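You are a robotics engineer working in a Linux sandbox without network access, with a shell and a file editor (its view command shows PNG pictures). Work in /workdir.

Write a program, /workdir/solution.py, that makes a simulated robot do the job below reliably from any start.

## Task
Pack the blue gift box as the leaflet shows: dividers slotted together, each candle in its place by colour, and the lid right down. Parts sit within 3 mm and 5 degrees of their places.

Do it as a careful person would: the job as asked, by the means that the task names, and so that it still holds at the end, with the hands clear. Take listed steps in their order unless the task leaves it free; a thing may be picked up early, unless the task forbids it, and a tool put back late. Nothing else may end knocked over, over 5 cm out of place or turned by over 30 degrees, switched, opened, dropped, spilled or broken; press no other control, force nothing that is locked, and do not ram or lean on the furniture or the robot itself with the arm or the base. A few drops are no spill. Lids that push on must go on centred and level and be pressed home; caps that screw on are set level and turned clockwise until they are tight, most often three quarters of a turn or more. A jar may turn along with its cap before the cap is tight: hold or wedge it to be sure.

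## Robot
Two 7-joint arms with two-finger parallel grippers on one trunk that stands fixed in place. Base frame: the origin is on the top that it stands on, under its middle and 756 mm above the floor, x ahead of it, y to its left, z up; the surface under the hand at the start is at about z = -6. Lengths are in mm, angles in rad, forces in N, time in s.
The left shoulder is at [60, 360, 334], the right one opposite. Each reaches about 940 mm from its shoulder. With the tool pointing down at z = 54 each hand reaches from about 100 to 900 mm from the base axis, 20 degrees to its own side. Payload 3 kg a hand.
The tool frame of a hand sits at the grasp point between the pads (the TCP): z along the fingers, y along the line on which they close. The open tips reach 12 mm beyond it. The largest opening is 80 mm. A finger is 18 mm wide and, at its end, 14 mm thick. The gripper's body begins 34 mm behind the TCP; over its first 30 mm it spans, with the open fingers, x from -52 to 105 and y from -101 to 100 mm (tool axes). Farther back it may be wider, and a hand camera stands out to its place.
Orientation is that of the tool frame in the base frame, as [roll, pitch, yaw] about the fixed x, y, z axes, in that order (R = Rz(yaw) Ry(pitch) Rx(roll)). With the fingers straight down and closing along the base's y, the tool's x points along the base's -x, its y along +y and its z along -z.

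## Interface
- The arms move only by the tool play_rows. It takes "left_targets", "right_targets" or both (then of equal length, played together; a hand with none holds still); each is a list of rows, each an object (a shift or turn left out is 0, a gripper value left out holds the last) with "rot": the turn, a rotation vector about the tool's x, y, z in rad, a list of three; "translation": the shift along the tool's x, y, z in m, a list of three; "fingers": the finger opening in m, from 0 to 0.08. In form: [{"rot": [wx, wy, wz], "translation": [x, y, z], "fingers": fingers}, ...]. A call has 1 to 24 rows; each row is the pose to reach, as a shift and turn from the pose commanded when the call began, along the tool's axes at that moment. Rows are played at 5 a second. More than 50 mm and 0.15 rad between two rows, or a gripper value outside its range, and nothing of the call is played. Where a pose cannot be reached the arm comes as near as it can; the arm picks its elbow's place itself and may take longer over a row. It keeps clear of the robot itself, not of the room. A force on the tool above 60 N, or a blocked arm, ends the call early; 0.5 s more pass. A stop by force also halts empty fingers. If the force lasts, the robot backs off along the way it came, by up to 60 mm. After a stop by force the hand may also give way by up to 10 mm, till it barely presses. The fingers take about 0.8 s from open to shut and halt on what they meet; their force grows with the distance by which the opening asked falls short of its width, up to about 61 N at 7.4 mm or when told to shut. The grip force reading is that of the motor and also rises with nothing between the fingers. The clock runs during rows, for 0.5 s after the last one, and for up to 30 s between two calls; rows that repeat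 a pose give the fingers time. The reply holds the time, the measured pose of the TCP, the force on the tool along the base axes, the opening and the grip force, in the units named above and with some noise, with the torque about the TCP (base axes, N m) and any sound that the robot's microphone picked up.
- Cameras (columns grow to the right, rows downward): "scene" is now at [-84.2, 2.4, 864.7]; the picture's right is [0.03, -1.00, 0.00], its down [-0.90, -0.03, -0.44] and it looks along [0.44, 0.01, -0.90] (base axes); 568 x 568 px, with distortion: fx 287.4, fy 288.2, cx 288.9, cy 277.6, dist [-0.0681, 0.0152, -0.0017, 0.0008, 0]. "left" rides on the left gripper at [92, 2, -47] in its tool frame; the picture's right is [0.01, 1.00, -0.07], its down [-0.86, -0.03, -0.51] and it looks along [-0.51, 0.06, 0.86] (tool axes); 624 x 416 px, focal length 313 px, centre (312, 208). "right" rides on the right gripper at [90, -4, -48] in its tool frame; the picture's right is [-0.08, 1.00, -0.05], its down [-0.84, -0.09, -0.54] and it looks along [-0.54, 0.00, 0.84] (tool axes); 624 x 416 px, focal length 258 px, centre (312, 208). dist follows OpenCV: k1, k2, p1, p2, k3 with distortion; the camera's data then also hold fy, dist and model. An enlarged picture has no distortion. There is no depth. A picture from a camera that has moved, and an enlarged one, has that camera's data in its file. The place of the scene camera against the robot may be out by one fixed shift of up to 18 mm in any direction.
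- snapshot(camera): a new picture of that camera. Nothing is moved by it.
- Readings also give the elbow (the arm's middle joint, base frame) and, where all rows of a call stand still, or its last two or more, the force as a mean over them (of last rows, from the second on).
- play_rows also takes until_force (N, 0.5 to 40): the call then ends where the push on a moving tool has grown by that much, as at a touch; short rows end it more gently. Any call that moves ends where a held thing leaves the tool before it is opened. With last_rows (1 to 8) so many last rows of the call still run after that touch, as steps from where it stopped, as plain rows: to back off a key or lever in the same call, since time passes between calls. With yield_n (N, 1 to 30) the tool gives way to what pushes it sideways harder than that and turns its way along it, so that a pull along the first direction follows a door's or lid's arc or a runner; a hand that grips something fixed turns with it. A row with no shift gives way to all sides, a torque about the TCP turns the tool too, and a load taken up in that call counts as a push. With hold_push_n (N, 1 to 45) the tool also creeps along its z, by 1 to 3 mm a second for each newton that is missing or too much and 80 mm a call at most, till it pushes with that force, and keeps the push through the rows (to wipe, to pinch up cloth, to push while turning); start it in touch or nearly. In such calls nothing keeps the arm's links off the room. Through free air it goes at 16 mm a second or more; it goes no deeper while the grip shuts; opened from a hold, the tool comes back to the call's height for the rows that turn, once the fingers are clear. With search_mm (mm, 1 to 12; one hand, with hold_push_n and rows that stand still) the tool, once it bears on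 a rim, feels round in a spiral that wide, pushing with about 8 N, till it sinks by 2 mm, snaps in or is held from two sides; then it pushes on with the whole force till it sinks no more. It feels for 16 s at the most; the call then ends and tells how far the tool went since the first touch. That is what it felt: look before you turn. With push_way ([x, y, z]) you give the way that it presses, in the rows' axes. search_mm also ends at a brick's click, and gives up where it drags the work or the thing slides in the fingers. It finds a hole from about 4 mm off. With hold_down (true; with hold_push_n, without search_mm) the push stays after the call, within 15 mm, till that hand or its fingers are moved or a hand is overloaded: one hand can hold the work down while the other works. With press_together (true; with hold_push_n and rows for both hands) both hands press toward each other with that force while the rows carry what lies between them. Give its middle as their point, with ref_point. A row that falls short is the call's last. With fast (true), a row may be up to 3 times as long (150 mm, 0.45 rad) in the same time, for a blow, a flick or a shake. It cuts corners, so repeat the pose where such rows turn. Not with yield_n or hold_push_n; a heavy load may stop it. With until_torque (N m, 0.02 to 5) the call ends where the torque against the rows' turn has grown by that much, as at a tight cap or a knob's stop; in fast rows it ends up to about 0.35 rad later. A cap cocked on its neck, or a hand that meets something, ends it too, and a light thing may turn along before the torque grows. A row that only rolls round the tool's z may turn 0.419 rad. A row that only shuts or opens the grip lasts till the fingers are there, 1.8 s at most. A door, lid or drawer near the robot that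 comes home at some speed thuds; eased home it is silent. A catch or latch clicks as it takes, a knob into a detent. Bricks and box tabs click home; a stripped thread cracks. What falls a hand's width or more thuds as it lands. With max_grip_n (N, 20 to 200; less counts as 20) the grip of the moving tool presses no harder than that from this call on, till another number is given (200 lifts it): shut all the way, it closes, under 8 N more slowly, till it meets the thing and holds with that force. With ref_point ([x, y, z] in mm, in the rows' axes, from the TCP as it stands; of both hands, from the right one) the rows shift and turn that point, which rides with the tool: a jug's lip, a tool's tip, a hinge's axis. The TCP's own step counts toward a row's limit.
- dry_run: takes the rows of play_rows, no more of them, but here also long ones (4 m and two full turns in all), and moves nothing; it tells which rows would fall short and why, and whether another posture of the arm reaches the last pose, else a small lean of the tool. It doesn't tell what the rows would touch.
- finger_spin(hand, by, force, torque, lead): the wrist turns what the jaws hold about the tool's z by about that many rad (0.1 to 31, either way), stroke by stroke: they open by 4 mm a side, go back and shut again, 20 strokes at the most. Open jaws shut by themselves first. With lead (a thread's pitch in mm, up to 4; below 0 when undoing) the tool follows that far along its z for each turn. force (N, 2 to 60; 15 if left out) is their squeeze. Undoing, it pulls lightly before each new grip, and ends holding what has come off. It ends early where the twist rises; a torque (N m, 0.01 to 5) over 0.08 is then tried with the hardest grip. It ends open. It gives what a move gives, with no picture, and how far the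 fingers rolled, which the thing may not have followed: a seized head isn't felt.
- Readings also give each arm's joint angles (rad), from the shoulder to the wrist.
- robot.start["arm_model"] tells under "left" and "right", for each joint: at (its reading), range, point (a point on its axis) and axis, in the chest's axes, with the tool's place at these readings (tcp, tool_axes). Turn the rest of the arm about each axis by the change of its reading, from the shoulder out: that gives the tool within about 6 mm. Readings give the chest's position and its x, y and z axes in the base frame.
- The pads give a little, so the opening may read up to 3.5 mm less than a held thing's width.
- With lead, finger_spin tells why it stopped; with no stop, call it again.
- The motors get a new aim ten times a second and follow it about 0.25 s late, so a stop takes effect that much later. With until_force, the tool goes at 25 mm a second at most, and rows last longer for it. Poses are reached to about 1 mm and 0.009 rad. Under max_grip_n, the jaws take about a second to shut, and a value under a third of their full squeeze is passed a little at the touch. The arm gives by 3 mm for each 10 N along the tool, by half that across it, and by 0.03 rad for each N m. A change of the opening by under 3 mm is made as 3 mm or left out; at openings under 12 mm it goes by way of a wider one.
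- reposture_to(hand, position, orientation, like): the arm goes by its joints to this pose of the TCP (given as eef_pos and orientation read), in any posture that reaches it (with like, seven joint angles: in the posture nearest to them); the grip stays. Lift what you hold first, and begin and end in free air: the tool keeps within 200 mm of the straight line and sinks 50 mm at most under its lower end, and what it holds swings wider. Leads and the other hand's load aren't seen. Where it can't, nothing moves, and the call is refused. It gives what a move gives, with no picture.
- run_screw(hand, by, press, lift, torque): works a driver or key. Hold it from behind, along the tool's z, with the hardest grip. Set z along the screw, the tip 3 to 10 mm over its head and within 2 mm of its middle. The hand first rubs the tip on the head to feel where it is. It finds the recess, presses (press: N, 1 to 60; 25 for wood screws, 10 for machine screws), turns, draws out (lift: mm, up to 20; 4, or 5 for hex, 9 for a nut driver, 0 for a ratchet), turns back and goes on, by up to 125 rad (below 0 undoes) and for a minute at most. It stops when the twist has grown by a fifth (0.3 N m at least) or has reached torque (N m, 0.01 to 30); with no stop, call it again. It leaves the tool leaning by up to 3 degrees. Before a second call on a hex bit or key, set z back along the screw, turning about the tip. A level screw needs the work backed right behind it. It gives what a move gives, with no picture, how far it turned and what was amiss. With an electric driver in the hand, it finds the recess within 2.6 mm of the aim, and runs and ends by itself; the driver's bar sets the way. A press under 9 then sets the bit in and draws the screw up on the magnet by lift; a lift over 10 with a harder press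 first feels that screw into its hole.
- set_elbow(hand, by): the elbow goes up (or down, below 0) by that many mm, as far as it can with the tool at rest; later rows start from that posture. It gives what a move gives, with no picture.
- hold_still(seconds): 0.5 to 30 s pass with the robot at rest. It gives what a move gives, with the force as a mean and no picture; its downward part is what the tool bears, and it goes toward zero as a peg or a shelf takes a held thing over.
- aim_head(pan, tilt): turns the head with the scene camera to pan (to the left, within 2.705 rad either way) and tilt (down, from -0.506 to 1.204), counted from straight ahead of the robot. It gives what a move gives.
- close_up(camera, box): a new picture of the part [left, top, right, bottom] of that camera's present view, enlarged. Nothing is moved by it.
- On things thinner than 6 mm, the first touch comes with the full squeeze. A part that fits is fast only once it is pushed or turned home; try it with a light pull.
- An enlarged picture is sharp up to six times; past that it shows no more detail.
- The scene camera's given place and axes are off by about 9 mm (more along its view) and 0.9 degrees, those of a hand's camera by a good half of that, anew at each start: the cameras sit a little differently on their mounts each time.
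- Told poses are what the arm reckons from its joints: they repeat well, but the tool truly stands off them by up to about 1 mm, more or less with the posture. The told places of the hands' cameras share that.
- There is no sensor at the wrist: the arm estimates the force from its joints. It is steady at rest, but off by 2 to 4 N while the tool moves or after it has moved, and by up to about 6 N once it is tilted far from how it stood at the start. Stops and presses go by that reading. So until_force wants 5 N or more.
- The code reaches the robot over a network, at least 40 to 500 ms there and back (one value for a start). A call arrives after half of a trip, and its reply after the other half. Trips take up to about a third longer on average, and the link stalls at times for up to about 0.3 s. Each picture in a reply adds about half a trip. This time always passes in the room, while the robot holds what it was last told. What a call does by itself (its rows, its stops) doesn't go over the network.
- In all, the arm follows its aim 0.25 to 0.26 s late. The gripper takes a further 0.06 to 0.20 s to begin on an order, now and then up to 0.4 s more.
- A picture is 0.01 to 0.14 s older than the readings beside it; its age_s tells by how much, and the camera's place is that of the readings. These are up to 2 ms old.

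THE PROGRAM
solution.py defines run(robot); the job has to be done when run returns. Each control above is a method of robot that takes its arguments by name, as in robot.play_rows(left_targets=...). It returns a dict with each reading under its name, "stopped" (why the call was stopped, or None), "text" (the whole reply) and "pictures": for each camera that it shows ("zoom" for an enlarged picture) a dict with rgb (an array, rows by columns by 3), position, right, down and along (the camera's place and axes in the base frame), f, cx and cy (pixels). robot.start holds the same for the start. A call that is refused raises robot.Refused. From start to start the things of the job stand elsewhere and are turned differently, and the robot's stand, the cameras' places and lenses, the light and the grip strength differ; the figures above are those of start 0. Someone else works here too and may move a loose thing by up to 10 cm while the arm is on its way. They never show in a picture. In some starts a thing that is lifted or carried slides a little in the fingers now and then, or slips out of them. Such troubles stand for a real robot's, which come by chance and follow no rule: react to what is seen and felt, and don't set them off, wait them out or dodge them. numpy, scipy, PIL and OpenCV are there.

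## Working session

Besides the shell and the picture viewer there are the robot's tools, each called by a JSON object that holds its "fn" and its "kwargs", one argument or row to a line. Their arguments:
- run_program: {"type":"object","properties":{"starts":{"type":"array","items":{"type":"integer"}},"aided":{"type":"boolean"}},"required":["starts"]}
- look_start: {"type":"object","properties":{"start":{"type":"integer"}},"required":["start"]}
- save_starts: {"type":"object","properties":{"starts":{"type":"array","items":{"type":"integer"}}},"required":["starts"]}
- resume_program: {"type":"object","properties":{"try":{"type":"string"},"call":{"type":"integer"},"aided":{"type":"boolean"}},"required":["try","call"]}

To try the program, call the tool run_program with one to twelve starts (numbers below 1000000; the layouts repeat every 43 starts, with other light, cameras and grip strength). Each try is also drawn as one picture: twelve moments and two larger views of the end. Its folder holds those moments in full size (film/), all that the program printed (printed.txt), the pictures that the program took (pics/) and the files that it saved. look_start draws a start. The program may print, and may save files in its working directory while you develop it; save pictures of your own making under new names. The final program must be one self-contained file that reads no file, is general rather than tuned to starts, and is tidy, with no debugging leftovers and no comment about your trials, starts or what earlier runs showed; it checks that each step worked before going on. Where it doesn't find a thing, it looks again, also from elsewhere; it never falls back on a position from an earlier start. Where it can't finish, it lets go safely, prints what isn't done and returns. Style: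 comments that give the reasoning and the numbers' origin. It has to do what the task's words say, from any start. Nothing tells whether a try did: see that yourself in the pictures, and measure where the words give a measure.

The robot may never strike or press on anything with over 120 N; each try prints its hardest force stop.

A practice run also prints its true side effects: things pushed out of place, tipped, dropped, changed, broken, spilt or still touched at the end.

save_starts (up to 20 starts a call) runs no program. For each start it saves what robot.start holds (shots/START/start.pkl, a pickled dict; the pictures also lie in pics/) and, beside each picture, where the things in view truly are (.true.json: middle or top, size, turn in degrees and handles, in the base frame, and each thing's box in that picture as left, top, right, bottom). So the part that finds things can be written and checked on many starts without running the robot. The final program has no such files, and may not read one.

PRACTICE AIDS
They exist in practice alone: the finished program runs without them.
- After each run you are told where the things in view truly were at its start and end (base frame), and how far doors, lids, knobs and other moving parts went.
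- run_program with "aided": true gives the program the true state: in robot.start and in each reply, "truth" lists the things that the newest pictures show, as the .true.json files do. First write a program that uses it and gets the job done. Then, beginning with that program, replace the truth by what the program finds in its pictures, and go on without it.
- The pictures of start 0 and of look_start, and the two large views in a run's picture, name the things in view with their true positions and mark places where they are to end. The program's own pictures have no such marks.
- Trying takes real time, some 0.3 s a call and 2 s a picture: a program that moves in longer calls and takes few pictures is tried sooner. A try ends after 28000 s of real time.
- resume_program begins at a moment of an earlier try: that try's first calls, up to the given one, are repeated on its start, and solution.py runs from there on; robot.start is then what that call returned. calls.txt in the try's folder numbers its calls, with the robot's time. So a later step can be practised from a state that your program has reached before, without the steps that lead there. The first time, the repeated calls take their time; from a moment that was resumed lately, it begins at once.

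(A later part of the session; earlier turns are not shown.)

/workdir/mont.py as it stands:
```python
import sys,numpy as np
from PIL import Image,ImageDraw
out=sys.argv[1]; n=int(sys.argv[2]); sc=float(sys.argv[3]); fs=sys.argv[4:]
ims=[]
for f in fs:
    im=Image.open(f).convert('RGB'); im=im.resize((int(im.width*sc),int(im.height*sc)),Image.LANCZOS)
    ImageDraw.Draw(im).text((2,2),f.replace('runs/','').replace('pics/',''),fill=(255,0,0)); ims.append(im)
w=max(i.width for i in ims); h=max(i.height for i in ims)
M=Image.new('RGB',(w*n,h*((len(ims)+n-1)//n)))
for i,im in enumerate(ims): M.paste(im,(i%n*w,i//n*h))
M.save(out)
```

View /workdir/m.png

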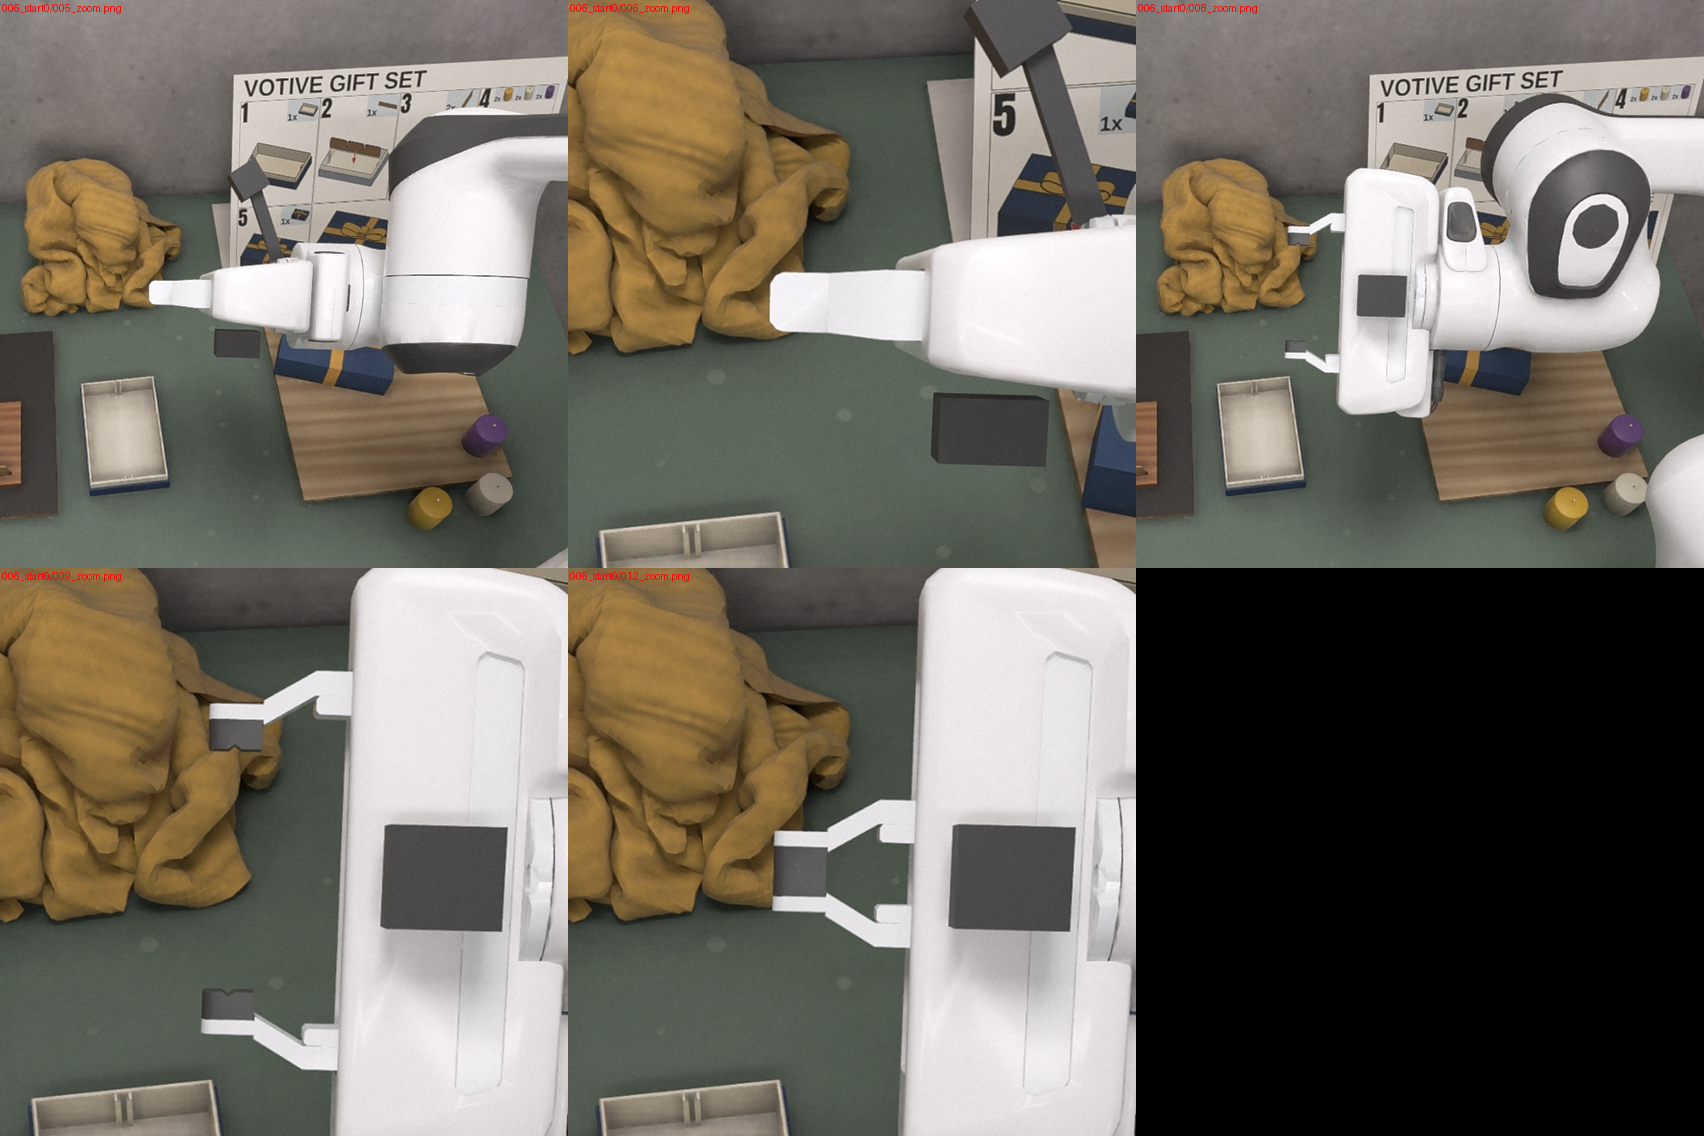

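```bash
cd /workdir; cat > dev/p1_geom.py <<'E'
import itertools

import cv2
import numpy as np
from scipy import ndimage
from scipy.spatial.transform import Rotation

HANDS = ("left", "right")
X, Y, Z = np.eye(3)


class Trouble(Exception):
    """A step did not work; its caller may look again and try anew."""


# ---------------------------------------------------------------- geometry
# Poses are 4 x 4 matrices, lengths are in mm. A solid is convex and is kept as its planes
# (rows n, d with n.p + d > 0 outside), which serves both for clearance and for sight lines.

def unit(v):
    v = np.asarray(v, float)
    return v / (np.linalg.norm(v, axis=-1, keepdims=True) + 1e-12)


def pose(turn_matrix=np.eye(3), place=(0, 0, 0)):
    out = np.eye(4)
    out[:3, :3], out[:3, 3] = turn_matrix, place
    return out


def shift(*place):
    return pose(place=place)


def turn(vector):
    return pose(cv2.Rodrigues(np.array(vector, float))[0])


def twist(six):
    """The pose made of a shift (first three) and a rotation vector (last three)."""
    return shift(*six[:3]) @ turn(six[3:])


def untwist(frame):
    return np.r_[frame[:3, 3], Rotation.from_matrix(frame[:3, :3]).as_rotvec()]


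def inv(frame):
    return pose(frame[:3, :3].T, -frame[:3, :3].T @ frame[:3, 3])


def carry(frame, points):
    return np.asarray(points, float) @ frame[:3, :3].T + frame[:3, 3]


def flat(x, y, z, yaw=0.0):
    return shift(x, y, z) @ turn(Z * yaw)


def yaw_of(frame):
    return np.arctan2(frame[1, 0], frame[0, 0])


DOWN = pose(np.diag([-1.0, 1.0, -1.0]))  # the tool with its fingers straight down


def block(low, high):
    return np.r_[np.c_[np.eye(3), -np.array(high, float)], np.c_[-np.eye(3), low]]


def drum(radius, bottom, top):
    a = np.arange(16) * np.pi / 8
    return np.r_[np.c_[np.cos(a), np.sin(a), 0 * a, 0 * a - radius],
                 [[0, 0, 1, -top], [0, 0, -1, bottom]]]


def moved(frame, solids):
    back = inv(frame)
    return [planes @ back for planes in solids]


def clearance(centres, radii, solids):
    """The least gap between spheres (..., n, 3) and solids; it errs low beside an edge."""
    gap = np.full(centres.shape[:-1], 1e3)
    for planes in solids:
        gap = np.minimum(gap, (centres @ planes[:, :3].T + planes[:, 3]).max(-1))
    return (gap - radii).min(-1)


def sphere_gap(centres, radii, others):
    """The least gap between spheres (..., n, 3) and other spheres (rows x, y, z, r)."""
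    apart = np.linalg.norm(centres[..., None, :] - others[:, :3], axis=-1)
    return (apart - others[:, 3] - radii[:, None]).min((-1, -2))


def spheres(xs, ys, zs, radius):
    return np.array([(*p, radius) for p in itertools.product(xs, ys, zs)], float)


def carry_spheres(frame, balls):
    return np.c_[carry(frame, balls[:, :3]), balls[:, 3]]


# -------------------------------------------------------------- kinematics

def spin(axis, angles):
    return Rotation.from_rotvec(np.outer(angles, axis)).as_matrix()


def apply(turns, vectors):
    return (turns @ vectors[..., None])[..., 0]


def angle_about(axis, u, v):
    """The turn about the axis that brings u nearest to v."""
    return np.arctan2(np.cross(u, v) @ axis, (u * v).sum(-1) - (u @ axis) * (v @ axis))


def two_angles(first, second, u, v, branch):
    """Turns about two crossing axes that take u to v (Paden and Kahan's second problem)."""
    c, normal = first @ second, np.cross(first, second)
    a = (v @ first - c * (u @ second)) / (1 - c * c)
    b = (u @ second - c * (v @ first)) / (1 - c * c)
    rest = ((v * v).sum(-1) - a * a - b * b - 2 * a * b * c) / (1 - c * c)
    via = np.outer(a, first) + np.outer(b, second) + np.outer(branch * np.sqrt(abs(rest)), normal)
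    return angle_about(first, via, v), angle_about(second, u, via), rest > 0


class Chain:
    """One arm's joints, from the arm model that the robot gives at the start."""

    def __init__(self, model, chest):
        self.at = np.array(model["at"])
        self.low, self.high = np.array(model["range"]).T
        self.point = carry(chest, model["point"])
        self.axis = unit(np.array(model["axis"]) @ chest[:3, :3].T)
        axes = Rotation.from_matrix(np.array(model["tool_axes"]).T).as_matrix()
        self.tool = chest @ pose(axes, model["tcp"])

    def forward(self, postures):
        """Tool poses, joint points and joint axes for rows of joint angles."""
        change = np.atleast_2d(postures) - self.at
        link = np.tile(np.eye(4), (len(change), 1, 1))
        points, axes = [], []
        for point, axis, angles in zip(self.point, self.axis, change.T):
            points.append(link[:, :3, :3] @ point + link[:, :3, 3])
            axes.append(link[:, :3, :3] @ axis)
            link[:, :3, :3] = link[:, :3, :3] @ spin(axis, angles)
            link[:, :3, 3] = points[-1] - link[:, :3, :3] @ point
        return link @ self.tool, points, axes

    def postures(self, tool, margin=0.05):
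        """All postures for a tool pose. The last joint is swept; the rest then follows in
        closed form, as three axes meet in the shoulder and two in the wrist."""
        a, (shoulder, elbow, wrist, flange) = self.axis, self.point[[0, 3, 4, 6]]
        sweep = np.arange(self.low[6] + margin, self.high[6] - margin, 0.03) - self.at[6]
        q7, wrist_branch, shoulder_branch = (g.ravel() for g in np.meshgrid(sweep, [-1, 1], [-1, 1]))
        whole = tool @ inv(self.tool)
        link6 = whole[:3, :3] @ spin(a[6], -q7)
        reach = carry(whole, flange) + link6 @ (wrist - flange) - shoulder
        upper, fore = np.linalg.norm(shoulder - elbow), np.linalg.norm(wrist - elbow)
        bend = (upper ** 2 + fore ** 2 - (reach ** 2).sum(1)) / (2 * upper * fore)
        folded = angle_about(a[3], wrist - elbow, shoulder - elbow)
        q4 = folded - np.sign(folded) * np.arccos(np.clip(bend, -1, 1))
        q5, q6, wrist_ok = two_angles(a[4], a[5], apply(link6.transpose(0, 2, 1), -reach),
                                      spin(a[3], -q4) @ (shoulder - elbow) + elbow - wrist, wrist_branch)
        link3 = link6 @ spin(a[5], -q6) @ spin(a[4], -q5) @ spin(a[3], -q4)
        q1, q2, shoulder_ok = two_angles(a[0], a[1], a[2], link3 @ a[2], shoulder_branch)
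        q3 = angle_about(a[2], a[1], spin(a[1], -q2) @ spin(a[0], -q1) @ link3 @ a[1])
        q = (np.c_[q1, q2, q3, q4, q5, q6, q7] + self.at - self.low) % (2 * np.pi) + self.low
        inside = ((q > self.low + margin - 1e-6) & (q < self.high - margin)).all(1)
        return q[inside & wrist_ok & shoulder_ok & (abs(bend) < 0.99)]

    def strain(self, postures):
        """How awkward postures are: joints near their ends, a low elbow, a stretched arm."""
        room = np.minimum(postures - self.low, self.high - postures)
        _, points, axes = self.forward(postures)
        stretch = np.linalg.norm(points[4] - points[0], axis=1) / self.length()
        return (3 * np.exp(-room / 0.15).sum(1) + 4 * axes[3][:, 2] ** 2
                + 0.3 * postures[:, 2] ** 2 + 3 * np.exp((stretch - 1) / 0.02)
                + 5 * (points[3][:, 2] < points[0][:, 2]))

    def length(self):
        shoulder, elbow, wrist = self.point[[0, 3, 4]]
        return np.linalg.norm(shoulder - elbow) + np.linalg.norm(wrist - elbow)

    def links(self, postures):
        """Tool poses, and spheres (centres, radii) that cover the arm from shoulder to wrist.
        The links are about 120 mm thick in the pictures, and twice that across the joints."""
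        tools, p, a = self.forward(postures)
        along = a[4] * ((p[3] - p[4]) * a[4]).sum(1, keepdims=True)
        balls = [(p[0] + side * 65 * a[1], 62) for side in (-1, 0, 1)]
        balls += [(p[0] + t * (p[2] - p[0]), 62) for t in (0.25, 0.5, 0.75)]
        balls += [(p[3] + side * 50 * a[3], 62) for side in (-1, 1)]
        balls += [(p[4] + t * along, 58) for t in (1, 0.8, 0.6, 0.4, 0.2, 0)]
        balls += [(p[4] + t * along + side * 75 * a[5], 50) for side in (-1, 1) for t in (0, 0.25)]
        return tools, np.stack([b[0] for b in balls], 1), np.array([b[1] for b in balls], float)
E
cat > dev/t1.py <<'E'
exec(open('dev/p1_geom.py').read())
import pickle,time
np.set_printoptions(precision=2,suppress=True,linewidth=200)
d=pickle.load(open('shots/0/start.pkl','rb'))
for h in HANDS:
    c=Chain(d['arm_model'][h],pose(np.array(d['chest axes']).T,d['chest position']))
    for p in ([330,0,100],[235,-329,50],[262,252,40]):
        T=flat(*p,1.)@DOWN; t=time.time(); q=c.postures(T); dt=time.time()-t
        if len(q):
            s=c.strain(q); print(h,p,len(q),dt,abs(c.forward(q)[0]-T).max(),q[s.argmin()],s.min())
for s in range(31):
    d=pickle.load(open(f'shots/{s}/start.pkl','rb')); o=[]
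    for h in HANDS:
        T=pose(Rotation.from_euler('xyz',d[h+'_orientation']).as_matrix(),d[h+'_eef_pos']); p=d['pictures'][h]
        M=inv(T)@pose(np.array([p['right'],p['down'],p['along']]).T,p['position']); u=carry(inv(M),[0,0,0])
        o+=[M[:3,3].round(),M[:3,2],round(p['f']),round(208+p['f']*u[1]/u[2]),'dist' in p,T[:3,3].round()]
    if s%2==0: print(*o,round(d['pictures']['scene']['f']),d['pictures']['scene'].get('model'),d['head pan, tilt'])
d=pickle.load(open('shots/0/start.pkl','rb')); p=d['pictures']['scene']
K=np.array([[p['f'],0,p['cx']],[0,p['fy'],p['cy']],[0,0,1]])
for uv in [(292,393),(292,361),(380,341),(387,436),(457,434),(385,380),(420,431),(205,336),(198,380)]:
    n=cv2.undistortPoints(np.array([[uv]],float),K,p['dist'])[0,0]; r=n[0]*p['right']+n[1]*p['down']+p['along']; print(uv,p['position']-r*p['position'][2]/r[2])
E
python3 dev/t1.py
```

```text
left [330, 0, 100] 69 0.0018863677978515625 0.08654244976992231 [ 1.62  0.23 -0.63  2.55  0.34  0.42  1.68] 0.5358721486299738
left [235, -329, 50] 32 0.0015637874603271484 0.08132034863751869 [ 1.83  1.03 -0.66  1.45  0.73  0.92  1.95] 2.589912908888368
left [262, 252, 40] 161 0.0013782978057861328 0.09500825852279604 [ 0.32  0.28  0.4   2.76  2.39 -0.16 -0.69] 0.9000730915106813
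right [330, 0, 100] 102 0.0015764236450195312 0.11173630348045549 [ 0.88  0.18  0.04  2.57 -0.02  0.39 -0.06] 0.13553013080652235
right [235, -329, 50] 58 0.0015668869018554688 0.02165978930509027 [ 0.25  0.16 -0.36  2.91 -2.49 -0.09  1.38] 1.7703380593737845
right [262, 252, 40] 75 0.001897573471069336 0.09536854062969269 [ 1.26  0.72 -0.01  1.82  0.02  0.6   0.24] 0.006211611544726624
[ 92.   3. -47.] [-0.51  0.06  0.86] 313 406 False [602. 193. 295.] [ 90.  -3. -49.] [-0.54 -0.01  0.84] 258 349 False [ 519. -336.  301.] 287 radial [0.033, 1.112]
[ 91.   5. -47.] [-0.63  0.01  0.78] 259 323 False [554. 193. 249.] [ 87.   6. -44.] [-0.52  0.02  0.86] 265 375 False [ 547. -198.  334.] 251 radial [0.161, 1.044]
[ 90.   1. -44.] [-0.6  -0.03  0.8 ] 292 356 False [478. 260. 309.] [ 90.   0. -46.] [-0.53 -0.05  0.85] 281 378 False [ 528. -248.  282.] 257 radial [0.024, 1.15]
[ 93.  -4. -46.] [-0.56  0.    0.83] 281 370 False [517. 430. 240.] [ 90.  -2. -49.] [-0.56  0.01  0.83] 264 347 False [608. -93. 262.] 300 radial [0.0, 1.105]
[ 88.   1. -45.] [-0.54  0.04  0.84] 310 391 False [396. 411. 261.] [ 87.  -5. -44.] [-0.59 -0.05  0.8 ] 297 355 False [569.  67. 300.] 273 radial [0.286, 1.15]
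[ 88.   8. -43.] [-0.55  0.06  0.84] 288 383 False [471. 479. 316.] [ 87.   3. -47.] [-0.56  0.06  0.83] 257 341 False [556. -20. 244.] 297 radial [0.059, 1.114]
[ 90.  -5. -49.] [-0.63  0.    0.78] 323 341 False [550. 102. 266.] [ 83.   4. -43.] [-0.54  0.    0.84] 282 368 False [ 540. -350.  264.] 259 radial [0.162, 1.126]
[ 87.   2. -44.] [-0.54 -0.04  0.84] 304 391 False [338. 302. 390.] [ 93.  -4. -44.] [-0.54  0.07  0.84] 288 387 False [ 338. -303.  390.] 292 radial [-0.194, 1.04]
[ 89.   1. -44.] [-0.52 -0.03  0.85] 257 369 False [500. 448. 287.] [ 84.   1. -45.] [-0.59 -0.04  0.8 ] 302 350 False [525. -63. 249.] 336 radial [0.103, 1.1]
[ 87.   6. -47.] [-0.55 -0.05  0.84] 323 383 False [537. 356. 321.] [ 89.  -2. -49.] [-0.5   0.06  0.86] 316 400 False [507. -84. 272.] 244 radial [0.073, 1.091]
[ 96.   3. -49.] [-0.51 -0.02  0.86] 275 379 False [524. 330. 240.] [ 85.   0. -47.] [-0.55 -0.01  0.84] 270 350 False [ 628. -150.  320.] 343 radial [0.171, 1.134]
[ 90.  -2. -44.] [-0.54  0.03  0.84] 259 366 False [614. 237. 343.] [ 90.   7. -45.] [-0.52  0.05  0.85] 285 385 False [ 504. -213.  284.] 249 radial [0.159, 1.161]
[ 88.  -5. -47.] [-0.58  0.07  0.82] 266 341 False [553. 349. 309.] [ 92.   1. -49.] [-0.58  0.06  0.82] 260 340 False [644. -69. 278.] 321 radial [0.096, 1.087]
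[ 93.   4. -48.] [-0.5   0.05  0.87] 296 401 False [652. 190. 264.] [ 91.   4. -49.] [-0.5  -0.06  0.86] 315 402 False [ 484. -295.  337.] 298 radial [0.024, 1.136]
[ 85.  -2. -44.] [-0.56 -0.06  0.83] 319 382 False [546. 392. 268.] [ 86.   1. -45.] [-0.61 -0.02  0.79] 304 345 False [ 505. -196.  286.] 253 radial [-0.244, 1.108]
[ 85.   1. -47.] [-0.52 -0.02  0.85] 324 391 False [449. 406. 311.] [ 86.  -4. -49.] [-0.49  0.02  0.87] 302 390 False [ 618. -120.  321.] 226 radial [-0.042, 1.063]
(292, 393) [-20.74  -4.15   0.  ]
(292, 361) [68.65 -1.63  0.  ]
(380, 341) [ 135.86 -268.63    0.  ]
(387, 436) [-124.96 -263.59    0.  ]
(457, 434) [-118.83 -457.99    0.  ]
(385, 380) [  21.5  -272.27    0.  ]
(420, 431) [-111.75 -355.85    0.  ]
(205, 336) [133.76 268.     0.  ]
(198, 380) [  3.6  268.86   0.  ]
```

```bash
cd /workdir; cat > dev/p2_arm.py <<'E'


# ------------------------------------------------------------------ motion

# The arms stay over the bench and the robot's own stand: the room's walls are close beyond.
FENCE = [np.array([plane], float) for plane in ([0, 1, 0, 740], [0, -1, 0, 760], [1, 0, 0, 280])]
POLE = np.r_[spheres([-20], [0], range(0, 900, 60), 50), spheres([40], [0], [0], 40)]  # carries the head


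def hand_spheres(gap, mount):
    """Spheres over fingers, gripper body, camera and flange, in the tool frame. The sizes are
    those of the robot's description; the body's slim waist is measured from pictures."""
    inner = gap / 2
    both = lambda *ys: [side * (inner + y) for side in (-1, 1) for y in ys]
    camera = mount[:3, 3] - 14 * mount[:3, 2]
    return np.r_[spheres([-6, 0, 6], both(3, 11), [-3, 9], 3.3),
                 spheres([-4, 4], both(15), [-14], 6), spheres([-4, 4], both(18), [-26], 7),
                 spheres([0], np.linspace(-82, 82, 11), [-55], 22),
                 spheres([0], np.linspace(-72, 72, 5), [-76], 32),
                 spheres([-41], [-7, 7], [-48, -64], 13),
                 [(*camera, 25), (60, 0, -75, 18), (0, 0, -130, 50), (0, 0, -180, 55), (0, 0, -235, 55)],
                 spheres([0], [-55, 55], [-128], 35)]


class Arm:
    """One arm: its readings, its camera's mount, and moves that keep clear of known things."""

    def __init__(self, rig, name):
        self.rig, self.name = rig, name
        start = rig.readings
        self.side = 1 if name == "left" else -1
        self.chain = Chain(start["arm_model"][name],
                           pose(np.array(start["chest axes"]).T, start["chest position"]))
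        self.aim = self.tool
        self.mount = inv(self.tool) @ told_pose(start["pictures"][name])
        self.load = np.zeros((0, 4))  # spheres over what the hand carries
        x, y, _ = self.chain.point[0]
        self.column = np.r_[spheres([x], [y], range(70, 300, 35), 60), spheres([x - 20, x - 80], [y], [10], 92)]

    def read(self, what):
        return np.array(self.rig.readings[f"{self.name}_{what}"])

    @property
    def tool(self):
        return pose(Rotation.from_euler("xyz", self.read("orientation")).as_matrix(), self.read("eef_pos"))

    @property
    def gap(self):
        return float(self.read("finger_gap"))

    @property
    def other(self):
        return self.rig.arms["left" if self.name == "right" else "right"]

    def hand(self, gap=None):
        return np.r_[hand_spheres(self.gap if gap is None else gap, self.mount), self.load]

    def body(self):
        tools, centres, radii = self.chain.links(self.read("joint angles"))
        return np.r_[np.c_[centres[0], radii], carry_spheres(tools[0], self.hand())]

    def hand_room(self, tool, solids, gap):
        """The hand's clearance at a tool pose, from things and from the robot's fixed parts."""
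        balls = carry_spheres(tool, hand_spheres(gap, self.mount))
        fixed = np.r_[POLE, self.column, self.other.column]
        return min(clearance(balls[:, :3], balls[:, 3], solids), sphere_gap(balls[:, :3], balls[:, 3], fixed) - 12)

    def link_room(self, postures, solids, beside=None):
        """The links' clearance from things, from the robot itself and from `beside` (spheres)."""
        tools, centres, radii = self.chain.links(postures)
        fixed = np.r_[POLE, self.other.column] if beside is None else np.r_[POLE, self.other.column, beside]
        room = np.minimum(clearance(centres, radii, solids + FENCE), sphere_gap(centres, radii, fixed) - 10)
        bulk = hand_spheres(0, self.mount)
        bulk = bulk[bulk[:, 3] > 24]
        hand = np.einsum("nij,kj->nki", tools[:, :3, :3], bulk[:, :3]) + tools[:, None, :3, 3]
        apart = np.linalg.norm(hand[:, :, None] - centres[:, None, :6], axis=-1)  # shoulder and upper arm
        return np.minimum(room, (apart - bulk[:, 3:] - radii[:6]).min((1, 2)))

    def plan(self, tools, solids, start=None, beside=None):
        """(cost, posture) for the first tool pose, such that the others follow without a change
        of posture; the cost is infinite where there is none."""
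        start = self.read("joint angles") if start is None else start
        postures = costs = None
        for tool in tools[::-1]:
            options = self.chain.postures(tool)
            if len(options):
                options = options[self.link_room(options, solids, beside) > 12]
            if not len(options):
                return np.inf, None
            strain = self.chain.strain(options)
            if postures is not None:
                jump = np.linalg.norm(options[:, None] - postures, axis=-1)
                strain = np.maximum(strain, (costs + np.where(jump < 1.2, 2 * jump ** 2, np.inf)).min(1))
            postures, costs = options, strain
        costs = costs + 0.25 * np.linalg.norm(postures - start, axis=1)
        return costs.min(), postures[costs.argmin()]

    def route(self, goal, solids):
        """Closely spaced postures from here to the goal: straight through joint space where
        that is free, else by the shortest of many random detours."""
        start, hand, beside = self.read("joint angles"), self.hand(), self.other.body()
        fixed = np.r_[POLE, self.column, self.other.column, beside]

        def room(postures):
            tools = self.chain.forward(postures)[0]
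            centres = np.einsum("nij,kj->nki", tools[:, :3, :3], hand[:, :3]) + tools[:, None, :3, 3]
            return np.min([self.link_room(postures, solids, beside), sphere_gap(centres, hand[:, 3], fixed) - 5,
                           clearance(centres, hand[:, 3], solids + FENCE)], axis=0)

        ends = np.minimum(room(np.array([start, goal])), 20) - 2
        random = np.random.default_rng(0)
        thirds = np.linspace(start, goal, 4)[1:3]
        bends = random.normal(size=(400, 1, 7)) + 0.5 * random.normal(size=(400, 2, 7))
        detours = np.clip(thirds + bends * np.linspace(0, 0.7, 400)[:, None, None],
                          self.chain.low + 0.06, self.chain.high - 0.06)
        for vias in detours:
            knots = [start, *vias, goal]
            path = np.vstack([np.linspace(a, b, 2 + int(abs(b - a).max() / 0.08))
                              for a, b in zip(knots, knots[1:])])
            # 18 mm are kept, except close to an end that is itself tighter.
            near = np.linalg.norm(path[:, None] - [start, goal], axis=-1)
            needed = np.minimum(18, (ends + 15 * near).min(1))
            if (room(path[::4]) > needed[::4]).all() and (room(path) > needed).all():
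                return path
        raise Trouble(f"no free way for the {self.name} arm")

    def travel(self, tool, posture, solids):
        """Goes through free air by the joints, in legs so short that the robot's own way
        between their ends is the one that was checked."""
        path = self.route(posture, solids)
        tools = self.chain.forward(path)[0]
        tools[-1] = tool
        places = tools[:, :3, 3]

        def off_chord(points):
            return np.linalg.norm(np.cross(points - points[0], unit(points[-1] - points[0])), axis=1).max()

        def one_leg(i, j):
            steps = path[i:j + 1] - path[i]
            bent = np.linalg.norm(steps - np.outer(steps @ unit(steps[-1]), unit(steps[-1])), axis=1).max()
            sinks = min(places[i, 2], places[j, 2]) - places[i:j + 1, 2].min()
            return bent < 0.01 and sinks < 30 and off_chord(places[i:j + 1]) < 140

        i = 0
        while i < len(path) - 1:
            i = next((j for j in range(len(path) - 1, i, -1) if one_leg(i, j)), i + 1)
            reply = self.rig.call("reposture_to", hand=self.name, position=places[i].tolist(),
                                  orientation=Rotation.from_matrix(tools[i, :3, :3]).as_euler("xyz").tolist(),
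                                  like=path[i].tolist())
            self.aim = self.tool if reply["stopped"] else tools[i]
            if reply["stopped"]:
                raise Trouble(f"the {self.name} arm was stopped: {reply['stopped']}")

    def rows(self, tool, step):
        move = untwist(inv(self.aim) @ tool)
        count = max(np.linalg.norm(move[:3]) / step, np.linalg.norm(move[3:]) / 0.1, 1)
        count = min(24, int(np.ceil(count)))
        return [{"translation": (move[:3] * k / count / 1000).tolist(), "rot": (move[3:] * k / count).tolist()}
                for k in range(1, count + 1)]

    def reaches(self, tool):
        return "fall short" not in self.rig.call("dry_run", **{f"{self.name}_targets": self.rows(tool, 20)})["text"]

    def line(self, tool, step=20, **options):
        """A straight move of `step` mm a row. Returns why it stopped early, or None."""
        stopped = self.rig.call("play_rows", **{f"{self.name}_targets": self.rows(tool, step)}, **options)["stopped"]
        self.aim = self.tool if stopped else tool
        return stopped

    def fingers(self, gap, **options):
        self.rig.call("play_rows", **{f"{self.name}_targets": [{"fingers": gap / 1000}] * 2}, **options)


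class Rig:
    """The robot: its latest readings, its arms and its cameras."""

    def __init__(self, robot):
        self.robot = robot
        self.readings = dict(robot.start)
        self.lenses = dict(robot.start["pictures"])
        self.arms = {name: Arm(self, name) for name in HANDS}

    def call(self, control, **arguments):
        try:
            reply = getattr(self.robot, control)(**arguments)
        except self.robot.Refused as refusal:
            raise Trouble(f"{control} was refused: {refusal}") from refusal
        self.readings.update(reply)
        return reply


def told_pose(picture):
    axes = np.array([picture["right"], picture["down"], picture["along"]]).T
    return pose(Rotation.from_matrix(axes).as_matrix(), picture["position"])
E
cat > dev/collect.py <<'E'

import pickle,time
def proj(p,T,P):
    K=np.array([[p['f'],0,p['cx']],[0,p.get('fy',p['f']),p['cy']],[0,0,1]])
    return cv2.projectPoints(carry(inv(T),P).reshape(-1,3),np.zeros(3),np.zeros(3),K,np.array(p.get('dist',np.zeros(5)),float))[0].reshape(-1,2)
def run(robot):
    rig=Rig(robot); log=[]; truth={(t['name'],tuple(t['centre'])):t for t in robot.start['truth']}
    def pic(cam,tag,P=None):
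        if P is None: r=rig.call('snapshot',camera=cam); p=r['pictures'][cam]
        else:
            L=rig.lenses[cam]; T=told_pose(L) if cam=='scene' else rig.arms[cam].tool@rig.arms[cam].mount
            uv=np.clip(proj(L,T,P),0,np.array(L['rgb'].shape[1::-1])); r=rig.call('close_up',camera=cam,box=[*map(float,uv.min(0)),*map(float,uv.max(0))]); p=r['pictures']['zoom']
        for t in r['truth']: truth.setdefault((t['name'],tuple(t['centre'])),t)
        log.append(dict(cam=cam,tag=tag,pic=p,zoom=P is not None,rd={k:v for k,v in rig.readings.items() if k.startswith(('left_','right_','chest'))}))
    def corners(t,m=0): return carry(flat(*t['centre'],np.radians(t['yaw'])),np.array(list(itertools.product([-1,1],repeat=3)))*(np.array(t['size'])/2+m))
    def solids():
        out=[np.array([[0,0,1,-12.]])]
        for t in truth.values():
            if 'size' in t:
                h=np.array(t['size'])/2; b=block(-h,h)
                if 'leaflet' in t['name']: b=np.r_[b,[[0,-.892,.451,-26]]]
                out+=moved(flat(*t['centre'],np.radians(t['yaw'])),[b])
            else: out+=moved(flat(*t['centre']),[drum(120,-50,100)])
        return out
    def go(a,tools):
        S=solids(); best=sorted([(*a.plan([T],S,beside=a.other.body()),T) for T in tools if a.hand_room(T,S,80)>10],key=lambda x:x[0])
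        for c,q,T in best[:3]:
            if q is None: break
            try: a.travel(T,q,S); return True
            except Trouble as e: print(e,T[:3,3].round(),q.round(2))
        print('no go',a.name,tools[0][:3,3]); return False
    def park(a): go(a,[flat(330,520*a.side,330,-a.side*2.2)@DOWN])
    def looking(a,P,yaw,d,tilt=0):
        R=turn(Z*yaw)@DOWN@turn(Y*tilt); return shift(*(P-carry(R@a.mount,[0,0,d])))@R
    try:
        for a in rig.arms.values(): a.line(shift(0,0,max(0,330-a.tool[2,3]))@a.aim,40)
        for a in rig.arms.values(): park(a); pic(a.name,'park')
        pic('scene','scene')
        for y in (-1,1): pic('scene','tile',[[100,y*560,0],[620,-y*60,0],[100,-y*60,0],[620,y*560,50]])
        T={t['name']:t for t in truth.values()}
        for n in ('gift box leaflet','gift box','gift box lid'): pic('scene',n,corners(T[n],25))
        pic('scene','dividers',np.vstack([corners(t,35) for t in truth.values() if t['name'].endswith('divider')]))
        B=np.array(T['gift box']['centre'])
        for a in rig.arms.values():
            y0=-a.side*0.8
            for yaw,d,tilt in ((y0,200,0),(y0+1.6,200,0),(y0-1.6,200,0),(y0,330,0),(y0,220,.45),(-a.side*1.57,330,-.4)):
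                if go(a,[looking(a,B,yaw,d,tilt)]): pic(a.name,'gift box',corners(T['gift box'],12))
            pic(a.name,'gift box')
            for t in list(truth.values()):
                if t['centre'][1]*a.side>0 and ('votive' in t['name'] or t['name'] in('long divider','gift box lid')):
                    yaws=np.arange(8)*np.pi/4 if 'votive' in t['name'] else np.radians(t['yaw'])+np.array([0,np.pi])
                    if go(a,[looking(a,np.array(t['centre']),y,190,tl) for y in yaws for tl in (0,)]) or go(a,[looking(a,np.array(t['centre']),y,230,tl) for y in yaws for tl in (-.3,)]):
                        pic(a.name,t['name']); pic(a.name,t['name'],corners(t,15))
                    if 'divider' in t['name'] and go(a,[looking(a,np.array(t['centre'])+[43,0,0],y+.8*k,210) for y in yaws for k in (-1,1)]): pic(a.name,'dividers')
            park(a)
    finally:
        pickle.dump(dict(log=log,truth=list(truth.values()),start={k:v for k,v in robot.start.items()}),open('log.pkl','wb'))
    print(len(log),rig.readings['time'])
E
cat dev/p1_geom.py dev/p2_arm.py dev/collect.py > solution.py
```

```text
(no output)
```

{"fn": "run_program", "kwargs": {
  "starts": [0,5,6],
  "aided": true
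}}

```text
start 0: the program ran to its end; ended at 98 s after 69 calls; force stops 0; side effects: none; picture: runs/007_start0/film.png
truly, at the start (base frame, mm): gift box middle [330.0, 46.0, 11.0], turned -172.0 degrees; long divider middle [262.0, 252.0, 22.0], turned 96.0 degrees; short divider middle [305.0, 257.0, 22.0], turned 96.0 degrees; short divider middle [348.0, 261.0, 22.0], turned 96.0 degrees; purple votive middle [330.0, -409.0, 33.0], turned 140.0 degrees; cream votive middle [376.0, 387.0, 32.0], turned -93.0 degrees; yellow votive middle [431.0, 419.0, 21.0], turned -80.0 degrees; yellow votive middle [235.0, -329.0, 21.0], turned -56.0 degrees; cream votive middle [256.0, -405.0, 21.0], turned 78.0 degrees; purple votive middle [317.0, 370.0, 32.0], turned -25.0 degrees; gift box lid middle [462.0, -236.0, 36.0], turned -101.0 degrees; gift box leaflet middle [663.0, -294.0, 126.0], turned -84.0 degrees; yellow t-shirt middle [626.0, 97.0, 39.0], its own corners (two of the hem, then the upper outer ends) [[525.0, 130.0, -5.0], [558.0, 115.0, -5.0], [533.0, 49.0, 24.0], [533.0, 62.0, -3.0]], the middle of its top edge [686.0, 80.0, 72.0], 12% lying open; lid board middle [398.0, -295.0, -1.0], turned -82.0 degrees; divider board middle [343.0, 261.0, 5.0], turned -84.0 degrees
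truly, at the end (base frame, mm): gift box middle [330.0, 46.0, 11.0], turned -172.0 degrees; long divider middle [262.0, 252.0, 22.0], turned 96.0 degrees; short divider middle [305.0, 257.0, 22.0], turned 96.0 degrees; short divider middle [348.0, 261.0, 22.0], turned 96.0 degrees; purple votive middle [330.0, -409.0, 33.0], turned 140.0 degrees; cream votive middle [376.0, 387.0, 32.0], turned -93.0 degrees; yellow votive middle [431.0, 419.0, 21.0], turned -80.0 degrees; yellow votive middle [235.0, -329.0, 21.0], turned -56.0 degrees; cream votive middle [256.0, -405.0, 21.0], turned 78.0 degrees; purple votive middle [317.0, 370.0, 32.0], turned -25.0 degrees; gift box lid middle [462.0, -236.0, 36.0], turned -101.0 degrees; lid board middle [398.0, -295.0, -1.0], turned -82.0 degrees; divider board middle [343.0, 261.0, 5.0], turned -84.0 degrees
no go left [307.19309144 207.65259774 198.57146654]
reposture_to was refused: it found no way there; nothing moved [326. 255. 155.] [ 1.29 -0.89 -1.22  2.98 -1.11  0.95 -2.7 ]
no go left [307.61618698 230.70219985 154.73286895]
reposture_to was refused: it found no way there; nothing moved [ 342. -414.  144.] [ 0.73 -0.79 -1.23  2.99 -1.1   0.85 -2.61]
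reposture_to was refused: it found no way there; nothing moved [ 342. -404.  144.] [ 0.79 -0.86 -1.27  2.99 -1.15  0.92 -3.33]
reposture_to was refused: it found no way there; nothing moved [ 240. -317.  132.] [ 1.38 -0.27 -0.94  2.89  2.64 -0.46 -0.66]
38 97.8

start 5: the program ran to its end; ended at 92 s after 70 calls; force stops 0; side effects: none; picture: runs/007_start5/film.png
truly, at the start (base frame, mm): gift box middle [355.0, -92.0, 17.0], turned 136.0 degrees; long divider middle [307.0, 255.0, 29.0], turned 72.0 degrees; short divider middle [350.0, 242.0, 29.0], turned 72.0 degrees; short divider middle [392.0, 228.0, 29.0], turned 72.0 degrees; cream votive middle [564.0, 370.0, 19.0], turned -18.0 degrees; purple votive middle [198.0, -406.0, 38.0], turned -65.0 degrees; yellow votive middle [593.0, 242.0, 19.0], turned -112.0 degrees; yellow votive middle [220.0, -307.0, 38.0], turned -170.0 degrees; purple votive middle [386.0, 360.0, 39.0], turned -1.0 degrees; cream votive middle [171.0, -206.0, 20.0], turned 85.0 degrees; gift box lid middle [400.0, -346.0, 42.0], turned 83.0 degrees; yellow t-shirt middle [637.0, -7.0, 45.0], its own corners (two of the hem, then the upper outer ends) [[545.0, 45.0, 1.0], [574.0, 24.0, 1.0], [536.0, -36.0, 30.0], [539.0, -23.0, 3.0]], the middle of its top edge [693.0, -35.0, 78.0], 12% lying open; divider board middle [388.0, 230.0, 11.0], turned -108.0 degrees; gift box leaflet middle [592.0, -419.0, 132.0], turned -96.0 degrees; lid board middle [338.0, -341.0, 4.0], turned -101.0 degrees
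truly, at the end (base frame, mm): gift box middle [355.0, -92.0, 17.0], turned 136.0 degrees; long divider middle [307.0, 255.0, 29.0], turned 72.0 degrees; short divider middle [350.0, 242.0, 29.0], turned 72.0 degrees; short divider middle [392.0, 228.0, 29.0], turned 72.0 degrees; cream votive middle [564.0, 370.0, 19.0], turned -18.0 degrees; purple votive middle [198.0, -406.0, 38.0], turned -65.0 degrees; yellow votive middle [593.0, 242.0, 19.0], turned -112.0 degrees; yellow votive middle [220.0, -307.0, 38.0], turned -170.0 degrees; purple votive middle [386.0, 360.0, 39.0], turned -1.0 degrees; cream votive middle [171.0, -206.0, 20.0], turned 85.0 degrees; gift box lid middle [400.0, -346.0, 42.0], turned 83.0 degrees; gift box leaflet middle [592.0, -419.0, 132.0], turned -96.0 degrees; lid board middle [338.0, -341.0, 4.0], turned -101.0 degrees; divider board middle [388.0, 230.0, 11.0], turned -108.0 degrees
no go right [ 188.41997975 -398.42357168  148.47566681]
40 92.2

start 6: the program ran to its end; ended at 139 s after 69 calls; force stops 0; side effects: none; picture: runs/007_start6/film.png
truly, at the start (base frame, mm): gift box middle [301.0, 19.0, 11.0], turned -149.0 degrees; long divider middle [252.0, 358.0, 22.0], turned 95.0 degrees; short divider middle [294.0, 361.0, 22.0], turned 95.0 degrees; short divider middle [336.0, 364.0, 22.0], turned 95.0 degrees; cream votive middle [266.0, -240.0, 33.0], turned 82.0 degrees; purple votive middle [372.0, 405.0, 31.0], turned 82.0 degrees; yellow votive middle [458.0, 359.0, 31.0], turned 46.0 degrees; yellow votive middle [142.0, -241.0, 13.0], turned -89.0 degrees; purple votive middle [286.0, 191.0, 13.0], turned -175.0 degrees; cream votive middle [219.0, -327.0, 33.0], turned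 0.0 degrees; gift box lid middle [372.0, -280.0, 36.0], turned 1.0 degrees; gift box leaflet middle [602.0, -307.0, 127.0], turned -89.0 degrees; yellow t-shirt middle [600.0, 94.0, 40.0], its own corners (two of the hem, then the upper outer ends) [[502.0, 135.0, -4.0], [533.0, 117.0, -4.0], [503.0, 53.0, 25.0], [504.0, 67.0, -2.0]], the middle of its top edge [658.0, 73.0, 73.0], 12% lying open; divider board middle [331.0, 364.0, 5.0], turned -85.0 degrees; lid board middle [342.0, -294.0, 0.0], turned -87.0 degrees
truly, at the end (base frame, mm): gift box middle [301.0, 19.0, 11.0], turned -149.0 degrees; long divider middle [252.0, 358.0, 22.0], turned 95.0 degrees; short divider middle [294.0, 361.0, 22.0], turned 95.0 degrees; short divider middle [336.0, 364.0, 22.0], turned 95.0 degrees; cream votive middle [266.0, -240.0, 33.0], turned 82.0 degrees; purple votive middle [372.0, 405.0, 31.0], turned 82.0 degrees; yellow votive middle [458.0, 359.0, 31.0], turned 46.0 degrees; yellow votive middle [142.0, -241.0, 13.0], turned -89.0 degrees; purple votive middle [286.0, 191.0, 13.0], turned -175.0 degrees; cream votive middle [219.0, -327.0, 33.0], turned 0.0 degrees; gift box lid middle [372.0, -280.0, 36.0], turned 1.0 degrees; divider board middle [331.0, 364.0, 5.0], turned -85.0 degrees; lid board middle [342.0, -294.0, 0.0], turned -87.0 degrees; gift box leaflet middle [602.0, -307.0, 127.0], turned -89.0 degrees
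no go right [ 126.17957456 -240.14717974  122.40118377]
reposture_to was refused: it found no way there; nothing moved [ 198. -186.  138.] [ 1.88 -1.07 -1.35  2.98 -1.02  1.3  -2.31]
reposture_to was refused: it found no way there; nothing moved [ 143. -163.  138.] [-0.85  1.41  1.72  2.98 -1.24  1.69 -2.58]
no go right [  63.50382335 -240.39165026  138.05294102]
38 139.2
```

```bash
cd /workdir; ls runs/007_start6; python3 mont.py m.png 6 0.52 $(ls runs/007_start6/pics/*.png | tail -n +4)
```

```text
calls.txt
film
film.png
log.pkl
pics
printed.txt
solution.py
```

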